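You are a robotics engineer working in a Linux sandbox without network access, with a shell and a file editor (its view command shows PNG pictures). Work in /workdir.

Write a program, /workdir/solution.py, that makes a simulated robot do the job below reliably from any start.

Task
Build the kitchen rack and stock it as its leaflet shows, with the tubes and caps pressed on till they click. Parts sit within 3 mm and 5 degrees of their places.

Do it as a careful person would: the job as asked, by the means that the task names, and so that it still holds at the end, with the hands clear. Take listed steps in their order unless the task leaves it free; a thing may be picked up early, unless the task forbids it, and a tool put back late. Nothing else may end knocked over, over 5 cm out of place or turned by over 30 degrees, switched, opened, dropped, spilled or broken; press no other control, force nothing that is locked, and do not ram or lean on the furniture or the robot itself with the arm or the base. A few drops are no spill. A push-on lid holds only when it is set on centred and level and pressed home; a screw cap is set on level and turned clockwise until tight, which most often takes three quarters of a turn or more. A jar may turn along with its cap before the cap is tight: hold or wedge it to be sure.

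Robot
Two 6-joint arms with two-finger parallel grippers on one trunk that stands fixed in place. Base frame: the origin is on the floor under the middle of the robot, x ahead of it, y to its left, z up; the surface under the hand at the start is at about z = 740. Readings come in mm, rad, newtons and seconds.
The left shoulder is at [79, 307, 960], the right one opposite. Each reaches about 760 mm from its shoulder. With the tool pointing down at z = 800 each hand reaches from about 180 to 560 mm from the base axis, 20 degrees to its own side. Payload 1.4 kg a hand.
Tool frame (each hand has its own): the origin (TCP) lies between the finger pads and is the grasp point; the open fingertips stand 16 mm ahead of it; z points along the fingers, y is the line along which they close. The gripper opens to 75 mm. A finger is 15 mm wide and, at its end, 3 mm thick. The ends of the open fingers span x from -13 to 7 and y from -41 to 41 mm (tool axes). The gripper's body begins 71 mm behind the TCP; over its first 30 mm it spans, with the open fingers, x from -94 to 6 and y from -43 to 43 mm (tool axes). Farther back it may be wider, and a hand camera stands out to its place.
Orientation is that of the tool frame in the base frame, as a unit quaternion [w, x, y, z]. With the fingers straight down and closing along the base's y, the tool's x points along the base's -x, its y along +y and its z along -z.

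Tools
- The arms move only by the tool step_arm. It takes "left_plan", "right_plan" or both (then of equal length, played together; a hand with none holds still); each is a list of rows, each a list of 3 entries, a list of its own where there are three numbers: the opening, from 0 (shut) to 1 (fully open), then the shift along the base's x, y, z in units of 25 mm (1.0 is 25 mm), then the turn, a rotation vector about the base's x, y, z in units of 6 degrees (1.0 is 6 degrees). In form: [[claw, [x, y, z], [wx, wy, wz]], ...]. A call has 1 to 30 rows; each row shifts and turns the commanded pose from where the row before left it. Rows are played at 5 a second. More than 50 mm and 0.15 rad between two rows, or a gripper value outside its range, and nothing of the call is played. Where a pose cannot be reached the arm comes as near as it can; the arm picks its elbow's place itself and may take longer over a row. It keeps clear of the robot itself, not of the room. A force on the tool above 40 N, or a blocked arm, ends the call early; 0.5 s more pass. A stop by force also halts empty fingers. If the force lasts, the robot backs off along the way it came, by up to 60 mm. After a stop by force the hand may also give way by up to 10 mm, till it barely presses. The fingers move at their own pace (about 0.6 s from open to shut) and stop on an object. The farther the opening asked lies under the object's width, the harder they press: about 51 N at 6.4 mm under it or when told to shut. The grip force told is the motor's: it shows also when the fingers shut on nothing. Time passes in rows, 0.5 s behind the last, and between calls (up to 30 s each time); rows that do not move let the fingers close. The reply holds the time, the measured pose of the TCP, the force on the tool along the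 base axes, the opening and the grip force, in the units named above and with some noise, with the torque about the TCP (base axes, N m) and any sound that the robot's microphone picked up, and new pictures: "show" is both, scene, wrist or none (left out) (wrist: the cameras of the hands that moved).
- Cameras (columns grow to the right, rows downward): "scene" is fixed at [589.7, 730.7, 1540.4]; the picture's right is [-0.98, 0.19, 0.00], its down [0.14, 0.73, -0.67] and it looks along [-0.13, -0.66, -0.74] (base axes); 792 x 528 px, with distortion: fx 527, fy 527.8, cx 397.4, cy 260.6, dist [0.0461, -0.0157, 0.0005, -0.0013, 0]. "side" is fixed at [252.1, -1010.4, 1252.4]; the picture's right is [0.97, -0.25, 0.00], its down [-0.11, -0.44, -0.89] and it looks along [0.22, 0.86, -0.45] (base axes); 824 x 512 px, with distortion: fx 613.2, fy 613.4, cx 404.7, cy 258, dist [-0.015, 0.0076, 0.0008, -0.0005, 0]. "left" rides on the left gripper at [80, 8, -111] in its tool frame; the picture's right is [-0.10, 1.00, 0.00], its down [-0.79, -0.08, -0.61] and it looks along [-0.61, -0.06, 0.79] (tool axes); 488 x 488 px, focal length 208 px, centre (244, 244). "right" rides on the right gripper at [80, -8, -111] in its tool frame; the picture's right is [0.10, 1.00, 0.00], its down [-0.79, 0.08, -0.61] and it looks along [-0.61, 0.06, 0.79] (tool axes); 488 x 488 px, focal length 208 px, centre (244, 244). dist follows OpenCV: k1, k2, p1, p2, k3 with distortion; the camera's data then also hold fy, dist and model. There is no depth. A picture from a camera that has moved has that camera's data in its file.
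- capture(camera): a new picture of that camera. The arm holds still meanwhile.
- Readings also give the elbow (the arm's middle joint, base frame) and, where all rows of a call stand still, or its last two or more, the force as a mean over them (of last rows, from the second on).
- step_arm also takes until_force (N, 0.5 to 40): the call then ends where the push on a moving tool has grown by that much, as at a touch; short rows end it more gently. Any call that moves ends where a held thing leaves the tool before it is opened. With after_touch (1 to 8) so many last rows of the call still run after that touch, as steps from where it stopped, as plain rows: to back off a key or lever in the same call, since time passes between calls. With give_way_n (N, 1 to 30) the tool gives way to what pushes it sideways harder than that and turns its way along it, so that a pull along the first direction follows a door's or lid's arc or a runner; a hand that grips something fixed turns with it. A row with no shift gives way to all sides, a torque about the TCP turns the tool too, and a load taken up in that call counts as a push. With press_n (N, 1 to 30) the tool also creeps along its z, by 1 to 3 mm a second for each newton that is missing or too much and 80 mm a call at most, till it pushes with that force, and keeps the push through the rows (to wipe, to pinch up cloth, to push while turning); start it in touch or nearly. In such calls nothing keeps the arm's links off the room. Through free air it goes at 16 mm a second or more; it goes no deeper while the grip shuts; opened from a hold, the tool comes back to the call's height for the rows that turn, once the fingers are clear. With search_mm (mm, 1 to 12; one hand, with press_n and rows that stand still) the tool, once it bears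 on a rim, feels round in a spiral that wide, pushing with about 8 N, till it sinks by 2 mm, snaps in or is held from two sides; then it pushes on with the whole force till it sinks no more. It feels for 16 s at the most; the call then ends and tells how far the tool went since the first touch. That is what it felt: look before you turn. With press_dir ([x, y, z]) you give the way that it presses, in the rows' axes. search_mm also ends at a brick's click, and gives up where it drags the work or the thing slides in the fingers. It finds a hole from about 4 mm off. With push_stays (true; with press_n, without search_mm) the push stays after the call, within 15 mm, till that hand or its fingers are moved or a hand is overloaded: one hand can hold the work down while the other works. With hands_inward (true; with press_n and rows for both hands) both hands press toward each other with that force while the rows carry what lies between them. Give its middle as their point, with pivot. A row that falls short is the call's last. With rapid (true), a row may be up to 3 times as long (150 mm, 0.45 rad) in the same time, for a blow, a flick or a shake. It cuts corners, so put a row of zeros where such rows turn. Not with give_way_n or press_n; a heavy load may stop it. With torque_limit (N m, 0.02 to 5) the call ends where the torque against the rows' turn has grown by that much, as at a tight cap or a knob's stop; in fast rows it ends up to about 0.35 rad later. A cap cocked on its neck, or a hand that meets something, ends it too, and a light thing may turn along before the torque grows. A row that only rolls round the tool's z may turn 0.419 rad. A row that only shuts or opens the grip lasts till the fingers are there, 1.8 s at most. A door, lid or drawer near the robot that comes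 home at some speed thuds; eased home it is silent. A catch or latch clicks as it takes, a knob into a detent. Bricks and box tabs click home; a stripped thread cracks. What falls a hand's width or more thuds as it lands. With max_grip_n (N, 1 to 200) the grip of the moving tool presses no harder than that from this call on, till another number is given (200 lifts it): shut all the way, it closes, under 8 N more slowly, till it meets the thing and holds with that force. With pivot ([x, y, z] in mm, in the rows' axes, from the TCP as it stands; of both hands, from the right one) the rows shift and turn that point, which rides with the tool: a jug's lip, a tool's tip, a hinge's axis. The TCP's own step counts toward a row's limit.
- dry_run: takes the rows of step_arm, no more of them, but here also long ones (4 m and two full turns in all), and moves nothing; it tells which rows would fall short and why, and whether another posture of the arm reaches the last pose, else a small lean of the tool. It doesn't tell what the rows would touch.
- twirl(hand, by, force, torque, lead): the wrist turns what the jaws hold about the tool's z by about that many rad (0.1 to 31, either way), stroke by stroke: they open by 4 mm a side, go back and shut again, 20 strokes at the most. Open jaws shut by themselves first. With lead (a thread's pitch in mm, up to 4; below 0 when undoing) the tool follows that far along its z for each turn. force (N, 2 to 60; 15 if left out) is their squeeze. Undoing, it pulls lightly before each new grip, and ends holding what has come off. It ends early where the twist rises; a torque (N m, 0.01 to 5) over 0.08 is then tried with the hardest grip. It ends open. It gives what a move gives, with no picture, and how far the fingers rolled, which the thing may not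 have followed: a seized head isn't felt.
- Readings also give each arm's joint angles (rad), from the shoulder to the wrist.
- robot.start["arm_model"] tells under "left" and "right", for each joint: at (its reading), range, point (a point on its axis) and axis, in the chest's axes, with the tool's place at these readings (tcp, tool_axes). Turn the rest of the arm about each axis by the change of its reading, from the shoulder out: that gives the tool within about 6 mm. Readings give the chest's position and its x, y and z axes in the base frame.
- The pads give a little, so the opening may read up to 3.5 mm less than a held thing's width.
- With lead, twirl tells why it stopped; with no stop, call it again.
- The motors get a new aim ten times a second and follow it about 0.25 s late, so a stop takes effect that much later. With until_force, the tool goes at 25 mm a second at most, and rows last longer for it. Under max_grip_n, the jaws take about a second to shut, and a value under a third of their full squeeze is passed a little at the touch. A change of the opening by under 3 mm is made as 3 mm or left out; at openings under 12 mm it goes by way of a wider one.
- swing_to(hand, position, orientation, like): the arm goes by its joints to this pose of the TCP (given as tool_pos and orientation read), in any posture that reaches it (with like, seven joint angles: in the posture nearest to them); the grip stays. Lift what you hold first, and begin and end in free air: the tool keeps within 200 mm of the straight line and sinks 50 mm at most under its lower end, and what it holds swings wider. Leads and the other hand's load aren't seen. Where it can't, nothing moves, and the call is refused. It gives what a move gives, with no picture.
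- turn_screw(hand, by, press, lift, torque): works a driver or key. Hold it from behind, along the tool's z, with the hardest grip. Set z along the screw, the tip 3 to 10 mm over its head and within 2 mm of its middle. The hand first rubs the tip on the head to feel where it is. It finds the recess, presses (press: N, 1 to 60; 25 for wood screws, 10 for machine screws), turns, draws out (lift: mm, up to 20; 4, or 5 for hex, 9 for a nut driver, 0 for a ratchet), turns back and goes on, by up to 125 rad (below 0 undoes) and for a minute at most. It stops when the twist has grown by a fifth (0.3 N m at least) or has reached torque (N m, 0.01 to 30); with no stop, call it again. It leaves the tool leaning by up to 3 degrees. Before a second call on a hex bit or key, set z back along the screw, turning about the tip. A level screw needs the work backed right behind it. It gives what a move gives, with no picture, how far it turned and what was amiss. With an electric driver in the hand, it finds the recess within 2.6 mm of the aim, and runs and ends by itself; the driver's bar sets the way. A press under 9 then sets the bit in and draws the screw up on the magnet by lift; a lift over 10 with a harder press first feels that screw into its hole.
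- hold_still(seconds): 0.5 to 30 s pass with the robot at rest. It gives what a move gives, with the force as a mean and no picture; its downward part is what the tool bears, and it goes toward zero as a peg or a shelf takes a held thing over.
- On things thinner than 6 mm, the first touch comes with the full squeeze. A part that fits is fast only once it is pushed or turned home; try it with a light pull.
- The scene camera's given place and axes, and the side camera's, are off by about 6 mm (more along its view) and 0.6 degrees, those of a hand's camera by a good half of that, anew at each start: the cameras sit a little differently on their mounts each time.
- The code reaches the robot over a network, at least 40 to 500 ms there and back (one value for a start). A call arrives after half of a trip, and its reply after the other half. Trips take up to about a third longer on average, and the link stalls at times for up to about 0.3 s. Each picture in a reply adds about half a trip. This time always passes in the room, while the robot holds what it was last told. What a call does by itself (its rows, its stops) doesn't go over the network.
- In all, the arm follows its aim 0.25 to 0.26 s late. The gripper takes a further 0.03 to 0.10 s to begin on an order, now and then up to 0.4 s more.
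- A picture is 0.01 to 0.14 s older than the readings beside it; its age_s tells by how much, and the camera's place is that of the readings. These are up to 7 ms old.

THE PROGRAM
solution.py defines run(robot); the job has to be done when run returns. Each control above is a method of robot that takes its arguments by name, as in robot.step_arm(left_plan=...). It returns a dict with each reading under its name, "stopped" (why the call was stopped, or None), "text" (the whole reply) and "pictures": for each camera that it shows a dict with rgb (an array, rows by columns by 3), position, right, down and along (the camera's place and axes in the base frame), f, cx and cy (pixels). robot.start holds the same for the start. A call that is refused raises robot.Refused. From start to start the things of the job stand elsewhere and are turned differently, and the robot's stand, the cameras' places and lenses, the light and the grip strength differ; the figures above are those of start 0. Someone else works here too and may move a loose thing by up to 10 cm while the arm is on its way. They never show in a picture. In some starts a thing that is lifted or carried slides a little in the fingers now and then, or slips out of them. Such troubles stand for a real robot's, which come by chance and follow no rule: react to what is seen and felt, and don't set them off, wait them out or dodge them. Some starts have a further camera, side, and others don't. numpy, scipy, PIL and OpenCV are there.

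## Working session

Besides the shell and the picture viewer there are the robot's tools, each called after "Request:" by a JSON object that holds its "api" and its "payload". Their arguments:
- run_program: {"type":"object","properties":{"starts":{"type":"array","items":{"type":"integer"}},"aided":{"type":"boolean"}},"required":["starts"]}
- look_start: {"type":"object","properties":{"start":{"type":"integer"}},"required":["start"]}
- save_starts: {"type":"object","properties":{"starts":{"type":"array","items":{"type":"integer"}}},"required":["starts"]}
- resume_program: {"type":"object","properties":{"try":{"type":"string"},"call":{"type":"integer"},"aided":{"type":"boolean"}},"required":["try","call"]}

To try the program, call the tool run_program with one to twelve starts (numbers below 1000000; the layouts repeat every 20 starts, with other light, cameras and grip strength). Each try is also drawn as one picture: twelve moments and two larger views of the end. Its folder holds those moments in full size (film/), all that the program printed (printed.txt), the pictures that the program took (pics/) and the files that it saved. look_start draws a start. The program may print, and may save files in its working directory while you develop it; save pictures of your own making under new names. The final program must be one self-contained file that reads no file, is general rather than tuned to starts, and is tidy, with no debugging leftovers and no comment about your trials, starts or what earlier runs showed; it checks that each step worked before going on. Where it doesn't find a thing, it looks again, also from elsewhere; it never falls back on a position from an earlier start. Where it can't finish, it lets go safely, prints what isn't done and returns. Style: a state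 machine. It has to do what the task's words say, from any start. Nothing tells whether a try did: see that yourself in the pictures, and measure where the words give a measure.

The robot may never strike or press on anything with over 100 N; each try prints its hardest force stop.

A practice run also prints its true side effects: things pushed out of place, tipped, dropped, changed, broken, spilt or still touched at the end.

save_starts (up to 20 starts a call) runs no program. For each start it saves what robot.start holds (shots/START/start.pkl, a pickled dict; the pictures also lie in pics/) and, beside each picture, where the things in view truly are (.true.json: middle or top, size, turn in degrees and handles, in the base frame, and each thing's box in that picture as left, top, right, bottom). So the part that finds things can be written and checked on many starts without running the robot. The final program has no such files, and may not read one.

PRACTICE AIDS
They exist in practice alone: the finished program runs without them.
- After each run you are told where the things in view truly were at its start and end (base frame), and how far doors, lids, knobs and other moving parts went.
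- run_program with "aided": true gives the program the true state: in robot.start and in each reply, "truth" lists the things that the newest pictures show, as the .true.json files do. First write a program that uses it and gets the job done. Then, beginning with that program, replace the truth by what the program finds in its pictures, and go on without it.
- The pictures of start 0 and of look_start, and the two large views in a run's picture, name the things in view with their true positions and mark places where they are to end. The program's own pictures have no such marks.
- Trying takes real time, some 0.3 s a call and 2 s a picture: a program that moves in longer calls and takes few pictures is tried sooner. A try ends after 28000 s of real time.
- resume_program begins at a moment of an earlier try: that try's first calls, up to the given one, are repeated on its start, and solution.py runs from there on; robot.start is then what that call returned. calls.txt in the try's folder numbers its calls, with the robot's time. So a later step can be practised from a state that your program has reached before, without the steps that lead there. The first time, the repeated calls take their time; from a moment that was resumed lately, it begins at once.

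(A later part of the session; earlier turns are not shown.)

```bash
cd /workdir; ls -la src dev; wc -l src/*; cat src/p1_geometry.py src/p2_shapes.py
```

```text
dev:
total 172
drwxr-xr-x 3 agent agent 4096 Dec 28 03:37 .
drwxr-xr-x 8 agent agent 4096 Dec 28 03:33 ..
drwxr-xr-x 2 agent agent 4096 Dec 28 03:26 __pycache__
-rw-r--r-- 1 agent agent 1262 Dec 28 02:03 ba0.py
-rw-r--r-- 1 agent agent  728 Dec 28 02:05 cal0.py
-rw-r--r-- 1 agent agent 3782 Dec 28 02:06 cal1.py
-rw-r--r-- 1 agent agent 3063 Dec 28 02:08 cal2.py
-rw-r--r-- 1 agent agent 1626 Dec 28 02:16 col0.py
-rw-r--r-- 1 agent agent 1051 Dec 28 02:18 core.py
-rw-r--r-- 1 agent agent 1383 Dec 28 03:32 cov0.py
-rw-r--r-- 1 agent agent  487 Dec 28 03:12 det0.py
-rw-r--r-- 1 agent agent 1447 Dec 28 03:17 det1.py
-rw-r--r-- 1 agent agent  440 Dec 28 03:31 det10.py
-rw-r--r-- 1 agent agent  946 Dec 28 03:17 det2.py
-rw-r--r-- 1 agent agent  736 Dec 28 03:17 det3.py
-rw-r--r-- 1 agent agent 1219 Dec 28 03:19 det4.py
-rw-r--r-- 1 agent agent 1657 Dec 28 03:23 det5.py
-rw-r--r-- 1 agent agent  936 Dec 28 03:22 det6.py
-rw-r--r-- 1 agent agent  674 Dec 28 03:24 det7.py
-rw-r--r-- 1 agent agent  551 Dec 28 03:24 det8.py
-rw-r--r-- 1 agent agent 1469 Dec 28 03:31 det9.py
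-rw-r--r-- 1 agent agent 2538 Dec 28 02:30 ekf0.py
-rw-r--r-- 1 agent agent  577 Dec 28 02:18 fing.py
-rw-r--r-- 1 agent agent 3083 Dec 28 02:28 fing2.py
-rw-r--r-- 1 agent agent 7786 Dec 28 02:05 fit0.py
-rw-r--r-- 1 agent agent 2810 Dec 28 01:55 kin.py
-rw-r--r-- 1 agent agent 8388 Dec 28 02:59 lab.py
-rw-r--r-- 1 agent agent  952 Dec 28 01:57 mont.py
-rw-r--r-- 1 agent agent 2645 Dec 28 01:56 mot.py
-rw-r--r-- 1 agent agent 1175 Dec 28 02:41 plan0.py
-rw-r--r-- 1 agent agent 1154 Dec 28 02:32 reach0.py
-rw-r--r-- 1 agent agent  448 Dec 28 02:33 reach1.py
-rw-r--r-- 1 agent agent 2872 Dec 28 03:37 sim0.py
-rw-r--r-- 1 agent agent  688 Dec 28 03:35 site0.py
-rw-r--r-- 1 agent agent 2006 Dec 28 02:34 tri.py
-rw-r--r-- 1 agent agent  696 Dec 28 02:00 truth.py
-rw-r--r-- 1 agent agent  839 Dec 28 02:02 v0.py
-rw-r--r-- 1 agent agent 1099 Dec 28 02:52 y0.py
-rw-r--r-- 1 agent agent 1432 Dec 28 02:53 y1.py
-rw-r--r-- 1 agent agent  246 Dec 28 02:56 y2.py

src:
total 108
drwxr-xr-x 2 agent agent  4096 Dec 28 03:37 .
drwxr-xr-x 8 agent agent  4096 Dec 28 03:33 ..
-rw-r--r-- 1 agent agent  5611 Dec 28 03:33 p1_geometry.py
-rw-r--r-- 1 agent agent 11907 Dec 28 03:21 p2_shapes.py
-rw-r--r-- 1 agent agent 16010 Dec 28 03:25 p3_vision.py
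-rw-r--r-- 1 agent agent  7500 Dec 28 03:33 p3z_finding.py
-rw-r--r-- 1 agent agent  4932 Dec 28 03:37 p4_arm.py
-rw-r--r-- 1 agent agent  4733 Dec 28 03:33 p5_space.py
-rw-r--r-- 1 agent agent  6760 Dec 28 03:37 p6_cell.py
-rw-r--r-- 1 agent agent  8540 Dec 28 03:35 p6z_scout.py
-rw-r--r-- 1 agent agent  6775 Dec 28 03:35 p7_plan.py
-rw-r--r-- 1 agent agent 11031 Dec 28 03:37 p7z_planner.py
-rw-r--r-- 1 agent agent     0 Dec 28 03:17 p8_skills.py
  156 src/p1_geometry.py
  240 src/p2_shapes.py
  309 src/p3_vision.py
  127 src/p3z_finding.py
   95 src/p4_arm.py
   97 src/p5_space.py
  126 src/p6_cell.py
  174 src/p6z_scout.py
  129 src/p7_plan.py
  180 src/p7z_planner.py
    0 src/p8_skills.py
 1633 total
"""Builds the kitchen rack and stocks it as its leaflet shows.

The arms are soft and their readings are off, so every step is guided by the hand
cameras: known outlines are fitted to the pictures, and one Kalman filter keeps the
errors of both arms and the places of all parts. Units are mm, rad and newtons.
"""
import collections
import contextlib
import functools
import itertools

import cv2
import numpy as np
from scipy.ndimage import distance_transform_edt, map_coordinates
from scipy.sparse.csgraph import dijkstra
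from scipy.spatial import ConvexHull, cKDTree
from scipy.spatial.transform import Rotation

# ---------------------------------------------------------------- geometry

X, Y, Z = np.eye(3)
DEG = np.pi / 180
TABLE_Z = 740.0


def norm(v):
    return np.linalg.norm(v, axis=-1)


def unit(v):
    return v / (norm(v)[..., None] + 1e-12)


def frame(R=np.eye(3), p=(0, 0, 0)):
    """Pose matrices from rotations and places; both may be stacks."""
    R, p = np.asarray(R, float), np.asarray(p, float)
    T = np.zeros(np.broadcast_shapes(R.shape[:-2], p.shape[:-1]) + (4, 4))
    T[..., :3, :3], T[..., :3, 3], T[..., 3, 3] = R, p, 1
    return T


def shift(x=0.0, y=0.0, z=0.0):
    return frame(p=np.stack(np.broadcast_arrays(x, y, z), -1))


def spin(axis, angle):
    """Turn about the x, y or z axis (0, 1, 2)."""
    angle = np.asarray(angle, float)
    T = np.zeros(angle.shape + (4, 4))
    i, j = (axis + 1) % 3, (axis + 2) % 3
    T[..., i, i] = T[..., j, j] = np.cos(angle)
    T[..., j, i], T[..., i, j] = np.sin(angle), -np.sin(angle)
    T[..., axis, axis] = T[..., 3, 3] = 1
    return T


def inverse(T):
    R = np.swapaxes(T[..., :3, :3], -1, -2)
    return frame(R, -(R @ T[..., :3, 3:])[..., 0])


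def apply(T, points):
    return points @ np.swapaxes(T[..., :3, :3], -1, -2) + T[..., None, :3, 3]


def moved(T, by):
    """The pose shifted along the world's axes."""
    return frame(T[..., :3, :3], T[..., :3, 3] + by)


def nudge(twist):
    """Pose of a small shift and turn, given as six numbers."""
    return frame(Rotation.from_rotvec(twist[..., 3:]).as_matrix(), twist[..., :3])


def twist_of(T):
    return np.concatenate([T[..., :3, 3], Rotation.from_matrix(T[..., :3, :3]).as_rotvec()], -1)


def adjoint(T):
    """Takes a twist in T's own axes to the axes that T is given in."""
    R, p = T[:3, :3], T[:3, 3]
    return np.block([[R, np.cross(p, R.T).T], [np.zeros((3, 3)), R]])


def heading(v):
    return np.arctan2(v[..., 1], v[..., 0])


def angle_between(a, b):
    return np.arccos(np.clip((unit(a) * unit(b)).sum(-1), -1, 1))


def blend(A, B, n):
    """n poses from just after A up to B, with the origin on a straight line."""
    u = np.arange(1, n + 1)[:, None] / n
    turn = Rotation.from_matrix(B[:3, :3] @ A[:3, :3].T).as_rotvec()
    return frame(Rotation.from_rotvec(u * turn).as_matrix() @ A[:3, :3], A[:3, 3] + u * (B - A)[:3, 3])


# ---------------------------------------------------------------- arm kinematics

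JOINT_LOW = np.array([-2.583, -1.536, 0.035, -1.536, 0.035, -2.059])
JOINT_HIGH = np.array([3.019, 2.059, 3.054, 1.536, 3.107, 2.059])
JOINT_STIFFNESS = np.array([300, 320, 300, 15, 15, 15]) * 1000.0
UPPER_ARM, FOREARM, WRIST_DROP = 264.0, (245.0, 60.0), 74.0
FINGERS_DOWN = frame(np.diag([-1.0, 1, -1]))
WRIST_TO_TOOL = FINGERS_DOWN @ shift(44, 0, 166.3)


def link_frames(side, q):
    """Frames behind each of the six joints, then the tool's; side is 1 for left, -1 for right."""
    q = np.moveaxis(np.asarray(q, float), -1, 0)
    steps = (shift(60, 300 * side, 960) @ spin(2, -side * q[0]),
             shift(20) @ spin(1, q[1]),
             shift(z=UPPER_ARM) @ spin(1, q[2] - np.pi / 2),
             shift(FOREARM[0], 0, FOREARM[1]) @ spin(1, q[3] - np.pi / 2),
             shift(z=-WRIST_DROP) @ spin(0, side * (q[4] - np.pi / 2)),
             spin(2, side * q[5]),
             WRIST_TO_TOOL)
    return list(itertools.accumulate(steps, np.matmul))


def joints_for(side, tool):
    """Joint angles for tool poses, and the slack (mm) left to full stretch or to a joint's end."""
    wrist = tool @ inverse(WRIST_TO_TOOL)
    w = wrist[..., :3, 3] - (60, 300 * side, 960)
    swing = heading(w)
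    M = spin(2, -swing) @ wrist
    pitch = np.arctan2(M[..., 0, 2], M[..., 2, 2])
    lean = np.arcsin(np.clip(-M[..., 1, 2], -1, 1))
    roll = np.arctan2(M[..., 1, 0], M[..., 1, 1])
    r = np.hypot(w[..., 0], w[..., 1]) - 20 + WRIST_DROP * np.sin(pitch)
    z = w[..., 2] + WRIST_DROP * np.cos(pitch)
    a, b, span = UPPER_ARM, np.hypot(*FOREARM), np.hypot(r, z)
    d = np.clip(span, 30, a + b - 1e-6)
    rise = np.arctan2(z, r)
    upper = np.pi / 2 - rise - np.arccos((a * a + d * d - b * b) / (2 * a * d))
    fore = np.arctan2(FOREARM[1], FOREARM[0]) - rise + np.arccos((b * b + d * d - a * a) / (2 * b * d))
    q = np.stack([-side * swing, upper, fore - upper + np.pi / 2, pitch - fore + np.pi / 2,
                  side * lean + np.pi / 2, side * roll], -1)
    room = np.minimum(q - JOINT_LOW, JOINT_HIGH - q).min(-1)
    return q, np.minimum(a + b - span, 200 * room)


def joint_motions(side, q, point):
    """How a point on the tool moves with each joint."""
    signs, links = (-side, 1, 1, 1, side, side), link_frames(side, q)
    return np.array([np.cross(s * T[:3, k], point - T[:3, 3]) for T, k, s in zip(links, (2, 1, 1, 1, 0, 2), signs)])


def aimed(azimuth, tilt, roll=0.0):
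    """Tool turned from straight down: leaning by tilt toward azimuth, then about its closing normal."""
    return spin(2, azimuth) @ spin(0, roll) @ spin(1, -np.asarray(tilt, float)) @ FINGERS_DOWN


# ---------------------------------------------------------------- shapes

TRAY_HALF, TRAY_CORNER, TRAY_WALL, TRAY_FLOOR, TRAY_RIM = (115.0, 75.0), 14.0, 2.5, 4.0, 18.0
PEGS = np.array([[97.0, 57, 0], [-97, 57, 0], [-97, -57, 0], [97, -57, 0]])
PEG_RADIUS, PEG_TOP, COLLAR_RADIUS = 7.6, 32.0, 12.0
BASE_PADS, SHELF_FEET = 3.0, 12.0
TUBE_RADIUS, TUBE_BORE = 11.0, 8.0
CAP_RADIUS, CAP_HEIGHT = 12.0, 21.0
BOX_LENGTH, BOX_WIDTH = 180.0, 56.0
FULL_OPENING, FINGERTIP = 75.0, 16.0

# Colours are log(R/G) and log(B/G) less those of the table, each with its spread.
GREEN = [(-0.58, 0.08, 0.24, 0.16)]
BEIGE = [(-0.13, 0.14, 0.06, 0.07)]
ORANGE = [(0.50, -0.60, 0.17, 0.30)]
STEEL = [(-0.17, 0.27, 0.09, 0.14)]
BLUE = [(-0.65, 0.65, 0.30, 0.22), (-0.16, 0.25, 0.08, 0.10)]
PINK = [(0.22, 0.34, 0.14, 0.13), (0.60, 0.40, 0.30, 0.20)]
WOOD = [(0.0, 0.0, 0.09, 0.12)]
YELLOW = [(0.04, -0.90, 0.12, 0.35), (0.22, -0.30, 0.12, 0.16)]


class Hull:
    """A convex piece of a solid."""

    def __init__(self, points):
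        self.points = np.asarray(points, float)
        self.planes = np.unique(ConvexHull(self.points).equations.round(5), axis=0)
        self.middle = (self.points.min(0) + self.points.max(0)) / 2
        self.radius = norm(self.points - self.middle).max()


def block(xs, ys, zs):
    return Hull(list(itertools.product(xs, ys, zs)))


def around(n):
    a = (np.arange(n) + 0.5) * 2 * np.pi / n
    return np.c_[np.cos(a), np.sin(a), np.zeros(n)]


def column(at, profile, n=16):
    """Upright round piece; profile lists (height, radius)."""
    return Hull(np.vstack([at + around(n) * r * 1.01 + Z * z for z, r in profile]))


def line(a, b, n):
    """Samples on an edge: their places, and the half step to the next one."""
    a, b = np.asarray(a, float), np.asarray(b, float)
    return a + (np.arange(n)[:, None] + 0.5) / n * (b - a), np.tile((b - a) / n / 2, (n, 1))


def ring(at, radius, n):
    return at + around(n) * radius, np.cross(Z, around(n)) * radius * np.pi / n * 0.6


def rounded_outline(inset):
    """Corner arcs of the tray's outline, in order, as (points, outward normals)."""
    normals = around(16)
    centres = np.sign(normals) * (TRAY_HALF[0] - TRAY_CORNER, TRAY_HALF[1] - TRAY_CORNER, 0)
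    return centres + normals * (TRAY_CORNER - inset), normals


def tray_loop(inset, z):
    points, normals = rounded_outline(inset)
    a, b = TRAY_HALF[0] - inset, TRAY_HALF[1] - inset
    u, v = TRAY_HALF[0] - TRAY_CORNER, TRAY_HALF[1] - TRAY_CORNER
    return ([(points + Z * z, np.cross(Z, normals) * 1.5)]
            + [line((-u, s * b, z), (u, s * b, z), 24) for s in (1, -1)]
            + [line((s * a, -v, z), (s * a, v, z), 15) for s in (1, -1)])


def outside(a, b):
    return np.hypot(np.maximum(a, 0), np.maximum(b, 0)) + np.minimum(np.maximum(a, b), 0)


def lattice(xs, ys, zs, radius=0.0):
    return [(*p, radius) for p in itertools.product(xs, ys, zs)]


class Shape:
    """A solid with the edges by which it is known in a picture.

    Outlines count only where something else lies behind them, creases wherever they show.
    Flanks are upright cones (place, z0, r0, z1, r1, samples) whose edges depend on the eye.
    For keeping clear, a shape is also given as blocks (x, y, half x, half y, corner radius,
    bottom, top; mirrored in x and y) and as a cloud of balls (x, y, z, radius).
    """

    def __init__(self, hulls, colours, outlines=(), creases=(), flanks=(), blocks=(), balls=()):
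        self.hulls, self.colours, self.flanks = hulls, np.array(colours), flanks
        self.outlines, self.creases = list(outlines), list(creases)
        self.blocks, self.balls = blocks, np.array(balls, float)
        self.corners = np.vstack([h.points for h in hulls])
        self.low, self.high = self.corners.min(0), self.corners.max(0)
        self.radius, self.middle = norm(self.corners).max(), (self.low + self.high) / 2

    def distance(self, points):
        """From points in the shape's axes to its blocks."""
        x, y, z = np.abs(points[..., 0]), np.abs(points[..., 1]), points[..., 2]
        nearest = np.inf
        for cx, cy, hx, hy, r, bottom, top in self.blocks:
            flat = outside(np.abs(x - cx) - hx + r, np.abs(y - cy) - hy + r) - r
            nearest = np.minimum(nearest, outside(flat, np.maximum(bottom - z, z - top)))
        return nearest

    def edges(self, eye):
        parts = list(self.outlines)
        for at, z0, r0, z1, r1, n in self.flanks:
            to_eye = (eye - at)[:2]
            half = np.arccos(np.clip((r0 + (r1 - r0) * (eye[2] - z0) / (z1 - z0)) / norm(to_eye), -1, 1))
            for a in heading(to_eye) + half, heading(to_eye) - half:
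                out = np.array([np.cos(a), np.sin(a), 0])
                parts.append(line(at + out * r0 + Z * z0, at + out * r1 + Z * z1, n))
        count = sum(len(p[0]) for p in parts)
        points, steps = map(np.vstack, zip(*parts, *self.creases))
        return points, steps, np.arange(len(points)) >= count

    def depth(self, eye, rays):
        """How far unit rays from the eye run before they meet the solid."""
        nearest = np.full(len(rays), np.inf)
        for hull in self.hulls:
            to_hull = hull.middle - eye
            close = np.flatnonzero(to_hull @ to_hull - np.maximum(rays @ to_hull, 0) ** 2 < hull.radius ** 2)
            if len(close):
                slope = rays[close] @ hull.planes[:, :3].T + 1e-12
                t = -(hull.planes[:, :3] @ eye + hull.planes[:, 3]) / slope
                enter = np.where(slope < 0, t, -np.inf).max(1)
                hit = (enter < np.where(slope > 0, t, np.inf).min(1)) & (enter > 0)
                nearest[close] = np.minimum(nearest[close], np.where(hit, enter, np.inf))
        return nearest


def tray_shape(colours, feet):
    """Base or shelf; the origin is the middle of its underside."""
    outer, inner, under = (rounded_outline(i)[0] for i in (-0.25, TRAY_WALL, 1.5))
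    hulls = [Hull(np.vstack([under, outer + Z * 2.5, outer + Z * TRAY_FLOOR]))]
    for i in range(1, 17, 2):
        for piece in [(i + k) % 16 for k in (0, 1)], [(i + k) % 16 for k in (1, 2)]:
            wall = np.vstack([outer[piece], inner[piece]])
            hulls.append(Hull(np.vstack([wall + Z * 2.5, wall + Z * TRAY_RIM])))
    outlines = tray_loop(0, TRAY_RIM) + tray_loop(TRAY_WALL, TRAY_RIM) + tray_loop(1, 1)
    creases, flanks = [], []
    for at in PEGS:
        peg = [(TRAY_RIM, PEG_RADIUS), (PEG_TOP - 3.5, PEG_RADIUS), (PEG_TOP, 5.5)]
        hulls += [column(at, [(TRAY_FLOOR, COLLAR_RADIUS), (TRAY_RIM, COLLAR_RADIUS)]), column(at, peg)]
        creases += [ring(at + Z * TRAY_RIM, COLLAR_RADIUS, 16), ring(at + Z * PEG_TOP, 5.5, 10)]
        corner = np.sign(at) * (TRAY_HALF[0] - TRAY_CORNER, TRAY_HALF[1] - TRAY_CORNER, 0)
        flanks += [(at, TRAY_FLOOR, COLLAR_RADIUS, TRAY_RIM, COLLAR_RADIUS, 3), (at, *peg[0], *peg[1], 4),
                   (at, *peg[1], *peg[2], 1), (corner, 3, TRAY_CORNER, TRAY_RIM - 1, TRAY_CORNER, 3)]
        if feet > BASE_PADS:
            foot = [(0, PEG_RADIUS), (3.5 - feet, PEG_RADIUS), (-feet, 5.5)]
            hulls.append(column(at, foot))
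            flanks.append((at, *foot[0], *foot[1], 3))
            outlines.append(ring(at - Z * feet, 5.5, 10))
    (a, b), (px, py, _), w = TRAY_HALF, PEGS[0], TRAY_WALL / 2
    blocks = [(0, 0, a, b, TRAY_CORNER, 0, TRAY_FLOOR), (a - w, 0, w, b - 6, 0, 0, TRAY_RIM), (0, b - w, a - 6, w, 0, 0, TRAY_RIM),
              (px, py, *[COLLAR_RADIUS] * 3, 0, TRAY_RIM), (px, py, *[PEG_RADIUS] * 3, -feet, PEG_TOP)]
    balls = (lattice(np.linspace(9 - a, a - 9, 13), (9 - b, b - 9), [9], 9) + lattice((9 - a, a - 9), np.linspace(-50, 50, 7), [9], 9)
             + lattice(np.linspace(-84, 84, 8), np.linspace(-44, 44, 5), [9], 9) + lattice((-px, px), (-py, py), (7 - feet, 25), 7))
    return Shape(hulls, colours, outlines, creases, flanks, blocks, balls)


def tube_shape(length):
    """The origin is the tube's middle, z its axis."""
    origin, ends = np.zeros(3), (-length / 2, length / 2)
    profile = [(z, TUBE_RADIUS) for z in ends]
    return Shape([column(origin, profile)], STEEL, [ring(Z * z, TUBE_RADIUS, 20) for z in ends],
                 [ring(Z * z, TUBE_BORE, 14) for z in ends], [(origin, *profile[0], *profile[1], 16)],
                 [(0, 0, *[TUBE_RADIUS] * 3, *ends)], lattice([0], [0], np.linspace(ends[0] + 9, ends[1] - 9, 7), TUBE_RADIUS))


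def cap_shape():
    """The origin is the middle of the cap's mouth."""
    origin, profile = np.zeros(3), [(0, CAP_RADIUS), (CAP_HEIGHT, CAP_RADIUS)]
    return Shape([column(origin, profile)], GREEN, [ring(Z * z, r, 24) for z, r in profile], [],
                 [(origin, *profile[0], *profile[1], 6)], [(0, 0, *[CAP_RADIUS] * 3, 0, CAP_HEIGHT)],
                 [(0, 0, CAP_HEIGHT / 2, CAP_RADIUS)])


def box_shape(height, colours):
    """The origin is the middle of the box's bottom."""
    a, b = BOX_LENGTH / 2, BOX_WIDTH / 2
    hull = block((-a, a), (-b, b), (0, height))
    edges = [line(p, q, int(norm(q - p) / 12) + 6)
             for p, q in itertools.combinations(hull.points, 2) if np.count_nonzero(p - q) == 1]
    balls = lattice(np.linspace(3 - a, a - 3, 13), np.linspace(3 - b, b - 3, 4), (3, height - 3), 3)
    return Shape([hull], colours, [], edges, [], [(0, 0, a, b, 0, 0, height)], balls)


# A finger in tool axes, y from its pad: (z, x of its back, x of its front, thickness).
FINGER = [(16, -4.7, 7, 2.8), (2, -17.1, 7, 5.4), (-6, -22.2, 7, 6.6), (-20, -31.4, 7, 11.4), (-35, -48, 7, 18),
          (-50, -94, 7, 30), (-71, -94, 7, 30)]
HAND_BODY = [block((-94, 6), (-43, 43), (-90, -71)), block((-94, 7), (-43, 43), (-71, -58)),
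             column(np.array([-44.0, 0, 0]), [(-90, 30), (-200, 30)], 8)]


def hand_shape(opening):
    """The gripper at an opening, in tool axes."""
    hulls, outlines = list(HAND_BODY), []
    for s in (1, -1):
        levels = [np.array([(x, s * (opening / 2 + y), z) for x in (back, front) for y in (0.3, thick)])
                  for z, back, front, thick in FINGER]
        hulls += [Hull(np.vstack(pair)) for pair in zip(levels, levels[1:])]
        outlines += [line(a[3], b[3], n) for a, b, n in zip(levels, levels[1:], (7, 4, 8, 8))]
        outlines += [line(a[0], b[0], n) for a, b, n in zip(levels, levels[1:], (7, 4, 8))]
        outlines += [line(levels[0][2], levels[0][k], 2) for k in (0, 3)]
    return Shape(hulls, STEEL, outlines)


def finger_balls():
    """Balls that fill one finger, y from its pad."""
    z, back, front, thick = np.array(FINGER[::-1]).T
    balls = []
    for at in (14.6, 10, 5, 0, -7, -15, -25, -38, -59):
        r = min(np.interp(at, z, thick) / 2, 13)
        x0, x1 = np.interp(at, z, back) + r, 7 - r
        balls += lattice(np.linspace(x0, x1, int((x1 - x0) / (2.5 * r + 5)) + 2), [r + 0.3 + 3 * (at < -50)], [at], r)
    return np.array(balls)


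FINGER_BALLS = finger_balls()
PALM_BALLS = np.array(lattice(np.linspace(-82, -6, 4), (-31, 0, 31), [-76], 13) + lattice([-44], [0], (-108, -138, -168), 31)
                      + lattice((0, 20, 40, 60), [0], [-121], 9))
CAMERA_BALL = np.array([88.0, 8, -121, 16])
FOREARM_BALLS = np.array(lattice(np.linspace(0, FOREARM[0], 6), [0], [FOREARM[1]], 42))
WRIST_BALLS = np.array([[40.0, 0, -30, 28], [62, 0, -WRIST_DROP, 38]])


def hand_balls(side, opening):
    """Balls that fill the hand, in tool axes: the fingers' come first."""
    finger = FINGER_BALLS + (0, opening / 2, 0, 0)
    return np.vstack([finger, finger * (1, -1, 1, 1), PALM_BALLS, CAMERA_BALL * (1, side, 1, 1)])


SHAPES = {"base": tray_shape(GREEN, BASE_PADS), "beige shelf": tray_shape(BEIGE, SHELF_FEET),
          "orange shelf": tray_shape(ORANGE, SHELF_FEET), "long tube": tube_shape(85), "short tube": tube_shape(60),
          "cap": cap_shape(), "blue box": box_shape(50, BLUE), "pink box": box_shape(36, PINK), "yellow box": box_shape(40, YELLOW)}
```

```bash
cd /workdir; cat src/p3_vision.py
```

```text
# ---------------------------------------------------------------- belief and pictures

class Belief:
    """One Gaussian over the errors of the arms, the cameras and the parts' places."""

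    def __init__(self):
        self.x, self.P = np.zeros(0), np.zeros((0, 0))
        self.things = []

    def add(self, spread, mean=0.0):
        at = slice(len(self.x), len(self.x) + len(spread))
        self.x = np.r_[self.x, np.zeros(len(spread)) + mean]
        self.P = np.pad(self.P, (0, len(spread)))
        self.forget(at, spread)
        return at

    def forget(self, at, spread):
        self.P[at], self.P[:, at] = 0, 0
        self.P[at, at] = np.diag(np.square(spread))

    def loosen(self, at, spread):
        self.P[at, at] += np.diag(np.square(spread))

    def columns(self, at, block):
        J = np.zeros((6, len(self.x)))
        J[:, at] = block
        return J

    def update(self, G, step, information):
        """Takes in a fit that moved the twist G x by step and added this information on it."""
        PG = self.P @ G.T
        S = G @ PG
        self.x += PG @ np.linalg.solve(S + 1e-12 * np.eye(6), step)
        self.P -= PG @ np.linalg.solve(information @ S + np.eye(6), information) @ PG.T
        self.P = (self.P + self.P.T) / 2
        for thing in self.things:
            thing.local = thing.local @ nudge(self.x[thing.at])
            self.x[thing.at] = 0


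def spread(across, up, tilt, turn):
    """Doubt in a pose: mm across and along its z, degrees of tilt and of turn about its z."""
    return np.array([across, across, up, tilt * DEG, tilt * DEG, turn * DEG])


class Thing:
    """Anything with a pose, given in the world or in a parent (a hand or another thing)."""

    def __init__(self, belief, kind, shape, pose, doubt, parent=None):
        self.belief, self.kind, self.shape = belief, kind, shape
        self.local, self.parent, self.at = pose, parent, belief.add(doubt)
        belief.things.append(self)

    @property
    def pose(self):
        return self.local if self.parent is None else self.parent.pose @ self.local

    @property
    def place(self):
        return self.pose[:3, 3]

    def jacobian(self):
        J = self.belief.columns(self.at, adjoint(self.pose))
        return J if self.parent is None else J + self.parent.jacobian()

    def put(self, local, doubt, parent=None):
        self.local, self.parent = local, parent
        self.belief.forget(self.at, doubt)

    def loosen(self, doubt, axes=np.eye(4)):
        """Adds doubt, which is given along axes that have this pose on the thing."""
        root = adjoint(axes) * doubt
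        self.belief.P[self.at, self.at] += root @ root.T


class Picture:
    """A camera's picture, with its colours measured against the table's."""

    def __init__(self, data, camera, table_colour=None):
        self.camera, self.silhouettes = camera, {}
        self.rgb = data["rgb"].astype(np.float32)
        self.size = np.array(self.rgb.shape[1::-1])
        self.focal, self.centre = data["f"], np.array([data["cx"], data["cy"]]) - 0.5
        soft = cv2.GaussianBlur(self.rgb, (0, 0), 1.0)
        self.noise = 1.0 + 2.0 * np.median(np.abs(self.rgb - soft)[::3, ::3])
        self.light = soft.mean(2) + 2
        self.colour = np.log(soft[..., [0, 2]] + 2) - np.log(soft[..., 1:2] + 2)
        self.table_colour = self.find_table_colour(table_colour)
        self.colour -= self.table_colour

    def find_table_colour(self, earlier):
        grid = np.mgrid[240:800:12, -520:580:12, TABLE_Z:TABLE_Z + 1].reshape(3, -1).T
        uv, seen = self.pixels(apply(inverse(self.camera.pose), grid))
        colours = self.colour[uv[seen, 1].astype(int), uv[seen, 0].astype(int)]
        expected, width = ((0.16, -0.27), (0.13, 0.17)) if earlier is None else (earlier, (0.08, 0.12))
        wooden = colours[(np.abs(colours - expected) < width).all(1)]
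        found = np.median(wooden, 0) if len(wooden) > 100 else np.array(expected)
        return np.float32(found if earlier is None else (found + 2 * earlier) / 3)

    def project(self, points):
        """Pixels of points given in the camera's axes."""
        return points[..., :2] / np.maximum(points[..., 2:], 1) * self.focal + self.centre

    def pixels(self, points, border=3):
        uv = self.project(points)
        return uv, (points[..., 2] > 15) & (uv > border).all(-1) & (uv < self.size - 1 - border).all(-1)

    def likeness(self, colours, window=(slice(None), slice(None))):
        """From 0 to 1, how well each pixel has one of these colours."""
        off = [(self.colour[window] - np.float32(c[:2])) / np.float32(c[2:]) for c in colours]
        return np.exp(-0.5 * np.min([(o * o).sum(-1) for o in off], 0))

    def dark(self):
        """From 0 to 1, how much darker each pixel is than its surroundings."""
        usual = cv2.medianBlur(np.uint8(np.minimum(self.light, 255)), 61) + np.float32(1)
        return np.clip((0.5 - self.light / usual) / 0.15, 0, 1)

    def wood(self):
        return self.likeness(WOOD) * (1 - self.dark)

    def silhouette(self, thing):
        """On a coarse grid, the pixels whose rays meet the thing."""
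        width, height = self.size
        uv = np.mgrid[1.5:width:4, 1.5:height:4].T
        rays = unit(np.dstack([(uv - self.centre) / self.focal, np.ones(uv.shape[:2])])).reshape(-1, 3)
        pose = inverse(self.camera.pose) @ thing.pose
        return np.isfinite(thing.shape.depth(inverse(pose)[:3, 3], rays @ pose[:3, :3])).reshape(uv.shape[:2])

    def covered(self, things):
        """The pixels that show one of these things, or lie next to one."""
        for thing in things:
            if thing not in self.silhouettes:
                self.silhouettes[thing] = self.silhouette(thing)
        mask = np.uint8(np.any([self.silhouettes[thing] for thing in things], 0))
        return cv2.dilate(cv2.resize(mask, tuple(self.size), interpolation=cv2.INTER_NEAREST), np.ones((5, 5), np.uint8)) > 0

    def lookup(self, image, points):
        """The image's values at points given in the camera's axes; zero beyond its borders."""
        uv = np.clip(self.project(points) + 1.5, 0, self.size + 1).astype(int) * (points[..., 2:] > 15)
        return np.pad(image, ((1, 1), (1, 1)) + ((0, 0),) * (image.ndim - 2))[uv[..., 1], uv[..., 0]]

    def sample(self, image, uv):
        flat = uv.reshape(len(uv), -1, 2).astype(np.float32)
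        values = cv2.remap(image, flat, None, cv2.INTER_LINEAR, borderMode=cv2.BORDER_REPLICATE)
        return values.reshape(uv.shape[:-1] + image.shape[2:])


class Outline:
    """The edges of a shape that a picture should show, with the shape at a pose in the camera's axes."""

    def __init__(self, picture, shape, pose, screens):
        self.picture, self.shape = picture, shape
        eye = inverse(pose)[:3, 3]
        points, steps, crease = shape.edges(eye)
        seen = picture.pixels(apply(pose, points), 4)[1]
        points, steps, crease = points[seen], steps[seen], crease[seen]
        at = apply(pose, points)
        along = picture.project(apply(pose, points + steps)) - picture.project(at)
        normal = unit(along)[:, ::-1] * (1, -1)
        aside = np.c_[normal, np.zeros(len(at))] * at[:, 2:] / picture.focal
        far = norm(at)
        own = shape.depth(eye, unit(np.vstack([at + 0.9 * aside, at - 0.9 * aside])) @ pose[:3, :3]).reshape(2, -1)
        wide = unit(np.vstack([at + 2.5 * aside, at - 2.5 * aside]))
        other = np.full(len(wide), np.inf)
        for screen, screen_pose in screens:
            other = np.minimum(other, screen.depth(inverse(screen_pose)[:3, 3], wide @ screen_pose[:3, :3]))
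        free = (own.max(0) > far - 2.5) & (other.reshape(2, -1).min(0) > far - 3)
        stands_out = (own.max(0) > far + 7) & (own.min(0) < far + 7)
        keep = free & (stands_out | crease) & (norm(along) > 0.15)
        normal[own[0] < own[1]] *= -1
        self.points, self.normal = points[keep], normal[keep]
        self.border = np.isinf(own.max(0))[keep]
        self.half = np.clip(norm(along), 0.7, 3.0)[keep]
        self.weight = np.where(self.border, 1.0, 0.35) * np.clip(norm(along)[keep], 0.3, 1.5) / 1.5

    def pixels(self, pose):
        return self.picture.project(apply(pose, self.points))

    def slopes(self, pose):
        """How each sample's pixel moves with a twist in the shape's axes."""
        step = np.array([0.05] * 3 + [0.0005] * 3)
        return np.moveaxis((self.pixels(pose @ nudge(np.diag(step))) - self.pixels(pose)) / step[:, None, None], 0, -1)

    def scorer(self, pose, blur, reach):
        """A function that rates many poses near this one by how well the edges meet the picture."""
        picture, uv = self.picture, self.pixels(pose)
        low = np.clip(uv.min(0) - reach, 0, picture.size - 8).astype(int)
        high = np.clip(uv.max(0) + reach, low + 8, picture.size).astype(int)
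        window = (slice(low[1], high[1]), slice(low[0], high[0]))
        layers = np.dstack([picture.likeness(self.shape.colours, window), picture.colour[window] * 5,
                            np.log(picture.light[window]) * 2]).astype(np.float32)
        layers = cv2.GaussianBlur(layers, (0, 0), blur)
        gy, gx = (g * np.float32(2.5 * np.hypot(blur, 1)) for g in np.gradient(layers, axis=(0, 1)))
        tensor = np.dstack([(a[..., 1:] * b[..., 1:]).sum(2) for a, b in ((gx, gx), (gx, gy), (gy, gy))])
        tensor /= tensor[..., :1] + tensor[..., 2:] + 0.4
        field = np.pad(np.dstack([gx[..., 0], gy[..., 0], tensor]), ((1, 1), (1, 1), (0, 0)))
        pick = np.unique(np.linspace(0, len(uv) - 1, 160).astype(int))
        (nx, ny), border = self.normal[pick].T, self.border[pick]
        mix = np.c_[-nx * border, -ny * border, nx * nx - 0.3, 2 * nx * ny, ny * ny - 0.3]
        mix = np.float32(mix * self.weight[pick, None] / self.weight[pick].sum())

        def score(poses):
            at = np.clip(picture.project(apply(poses, self.points[pick])) - low + 1.5, 0, high - low + 1).astype(int)
            return np.einsum("hsk,sk->h", field[at[..., 1], at[..., 0]], mix)
        return score

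    def find_edges(self, pose, reach):
        """Offsets along each normal at which the picture has an edge, and how sure each one is."""
        picture, uv = self.picture, self.pixels(pose)
        s = np.arange(-reach - 3.5, reach + 3.6, 0.5)
        along = self.normal[:, ::-1] * (1, -1) * self.half[:, None]
        grid = uv[:, None, None] + s[:, None, None] * self.normal[:, None, None]
        profile = picture.sample(picture.rgb, grid + np.linspace(-1, 1, 5)[:, None] * along[:, None, None]).mean(2)
        inner, outer = profile[:, 3:-6] + profile[:, 4:-5], profile[:, 5:-4] + profile[:, 6:-3]
        inner, outer = (inner + profile[:, 2:-7]) / 3, (outer + profile[:, 7:-2]) / 3
        level = norm(profile).mean(1, keepdims=True) + 5
        hue = norm(np.cross(inner, outer)) / level
        shade = np.abs(norm(outer) - norm(inner))
        strength = np.hypot(hue, shade * np.where(self.border, 0.2, 0.5)[:, None])
        before, here, after = strength[:, :-2], strength[:, 1:-1], strength[:, 2:]
        offset = s[5:-6] + 0.25 + 0.25 * np.clip((before - after) / np.minimum(before - 2 * here + after, -1e-6), -1, 1)
        floor = 0.012 * level + 0.25 * picture.noise
        sure = ((here >= before) & (here > after)) * here ** 2 / (here ** 2 + floor ** 2)
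        sure *= np.minimum(here / (strength.max(1, keepdims=True) + 1e-6) * 2, 1)
        inside = np.log(profile[:, 1:-10] + 2)
        off = [(inside[..., [0, 2]] - inside[..., 1:2] - picture.table_colour - c[:2]) / c[2:] for c in self.shape.colours]
        alike = np.exp(-0.125 * np.min([(o * o).sum(-1) for o in off], 0))
        return offset, sure * np.where(self.border[:, None], 0.3 + 0.7 * alike, 1)


class Fit:
    """The pose of a thing that best explains one picture, given what was believed before."""

    def __init__(self, picture, thing, screens, roughly_there=False):
        self.thing, self.quality, self.count = thing, 0.0, 0
        to_camera = inverse(picture.camera.pose)
        screens = [(shape, to_camera @ pose) for shape, pose in screens]
        self.start = to_camera @ thing.pose
        self.G = adjoint(inverse(thing.pose)) @ (thing.jacobian() - picture.camera.jacobian())
        self.prior = self.G @ thing.belief.P @ self.G.T + np.diag(spread(0.05, 0.05, 0.02, 0.02) ** 2)
        self.sight = np.r_[inverse(self.start)[:3, 3], 0, 0, 0]
        self.pixel = norm(self.sight) / picture.focal
        self.cloud = self.prior
        if roughly_there:
            near = np.diag(spread(4, 4, 4.5, 4.5) ** 2) + np.outer(self.sight, self.sight) * 0.03 ** 2
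            self.cloud = np.linalg.inv(np.linalg.inv(self.prior) + np.linalg.inv(near))
        self.step, self.surprise = np.zeros(6), 0.0
        for stage in (self.search, self.refine, self.refine):
            self.outline = Outline(picture, thing.shape, self.pose, screens)
            if self.outline.weight.sum() < 6:
                self.quality = self.count = 0.0
                return
            stage()

    @property
    def pose(self):
        return self.start @ nudge(self.step)

    def search(self):
        """Narrows a cloud of guesses down to the best, from coarse to fine."""
        slopes = self.outline.slopes(self.start)
        doubt = np.sqrt(np.percentile(np.einsum("sik,kl,sil->s", slopes, self.cloud, slopes), 80))
        if doubt < 1.0:
            return
        rng, root = np.random.default_rng(0), np.linalg.cholesky(self.cloud)
        guesses = rng.normal(size=(int(np.clip(200 * doubt, 400, 2500)), 6)) * 1.3
        blur = np.clip(doubt / 3, 1.2, 4)
        for width in (0.45, 0.3, 0.2, 0.12, 0.08):
            score = self.outline.scorer(self.start, blur, 4 * doubt + 8)
            rating = score(self.start @ nudge(guesses @ root.T)) - 0.004 * (guesses ** 2).sum(1)
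            best = guesses[np.argsort(-rating)[:20]]
            pairs = rng.integers(0, 20, (3, 350))
            fresh = best[pairs[0] // 2] + 0.6 * (best[pairs[1]] - best[pairs[2]])
            guesses = np.vstack([best, fresh + rng.normal(size=fresh.shape) * width * min(1, 3 / doubt)])
            blur = max(blur * 0.7, 0.8)
        self.step = root @ best[0]

    def refine(self):
        outline = self.outline
        offset, sure = outline.find_edges(self.pose, 3)
        J = np.einsum("si,sik->sk", outline.normal, outline.slopes(self.pose))
        begin, stiffness = self.step.copy(), np.linalg.inv(self.prior)
        scale = min(1, 30 / outline.weight.sum()) / 0.4 ** 2
        for width in (1.5, 1.1, 0.8, 0.7, 0.6):
            miss = offset - (J @ (self.step - begin))[:, None]
            vote = sure * np.exp(-0.5 * (miss / width) ** 2)
            total = vote.sum(1)
            weight = scale * outline.weight * total / (total + 0.15)
            self.information = J.T @ (J * weight[:, None])
            pull = J.T @ (weight * (vote * miss).sum(1) / (total + 1e-9)) - stiffness @ self.step
            self.step = self.step + np.linalg.solve(self.information + stiffness, pull)
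        self.met = (sure * (np.abs(miss) < 1.0)).max(1)
        self.quality = np.average(self.met, weights=outline.weight)
        self.count = outline.weight.sum()
        self.surprise = np.sqrt(self.step @ stiffness @ self.step)

    def accept(self):
        """Takes the fit in, allowing for errors that all its edges share."""
        shared = np.diag((spread(0.3, 0.3, 0.15, 0.15) * self.pixel) ** 2)
        shared += np.outer(self.sight, self.sight) * (0.002 + 0.4 * self.pixel / self.thing.shape.radius) ** 2
        soften = np.linalg.inv(np.eye(6) + self.information @ shared)
        information = soften @ self.information
        stiffness = np.linalg.inv(self.prior)
        step = np.linalg.solve(stiffness + information, soften @ (stiffness + self.information) @ self.step)
        self.thing.belief.update(self.G, step, information)
```

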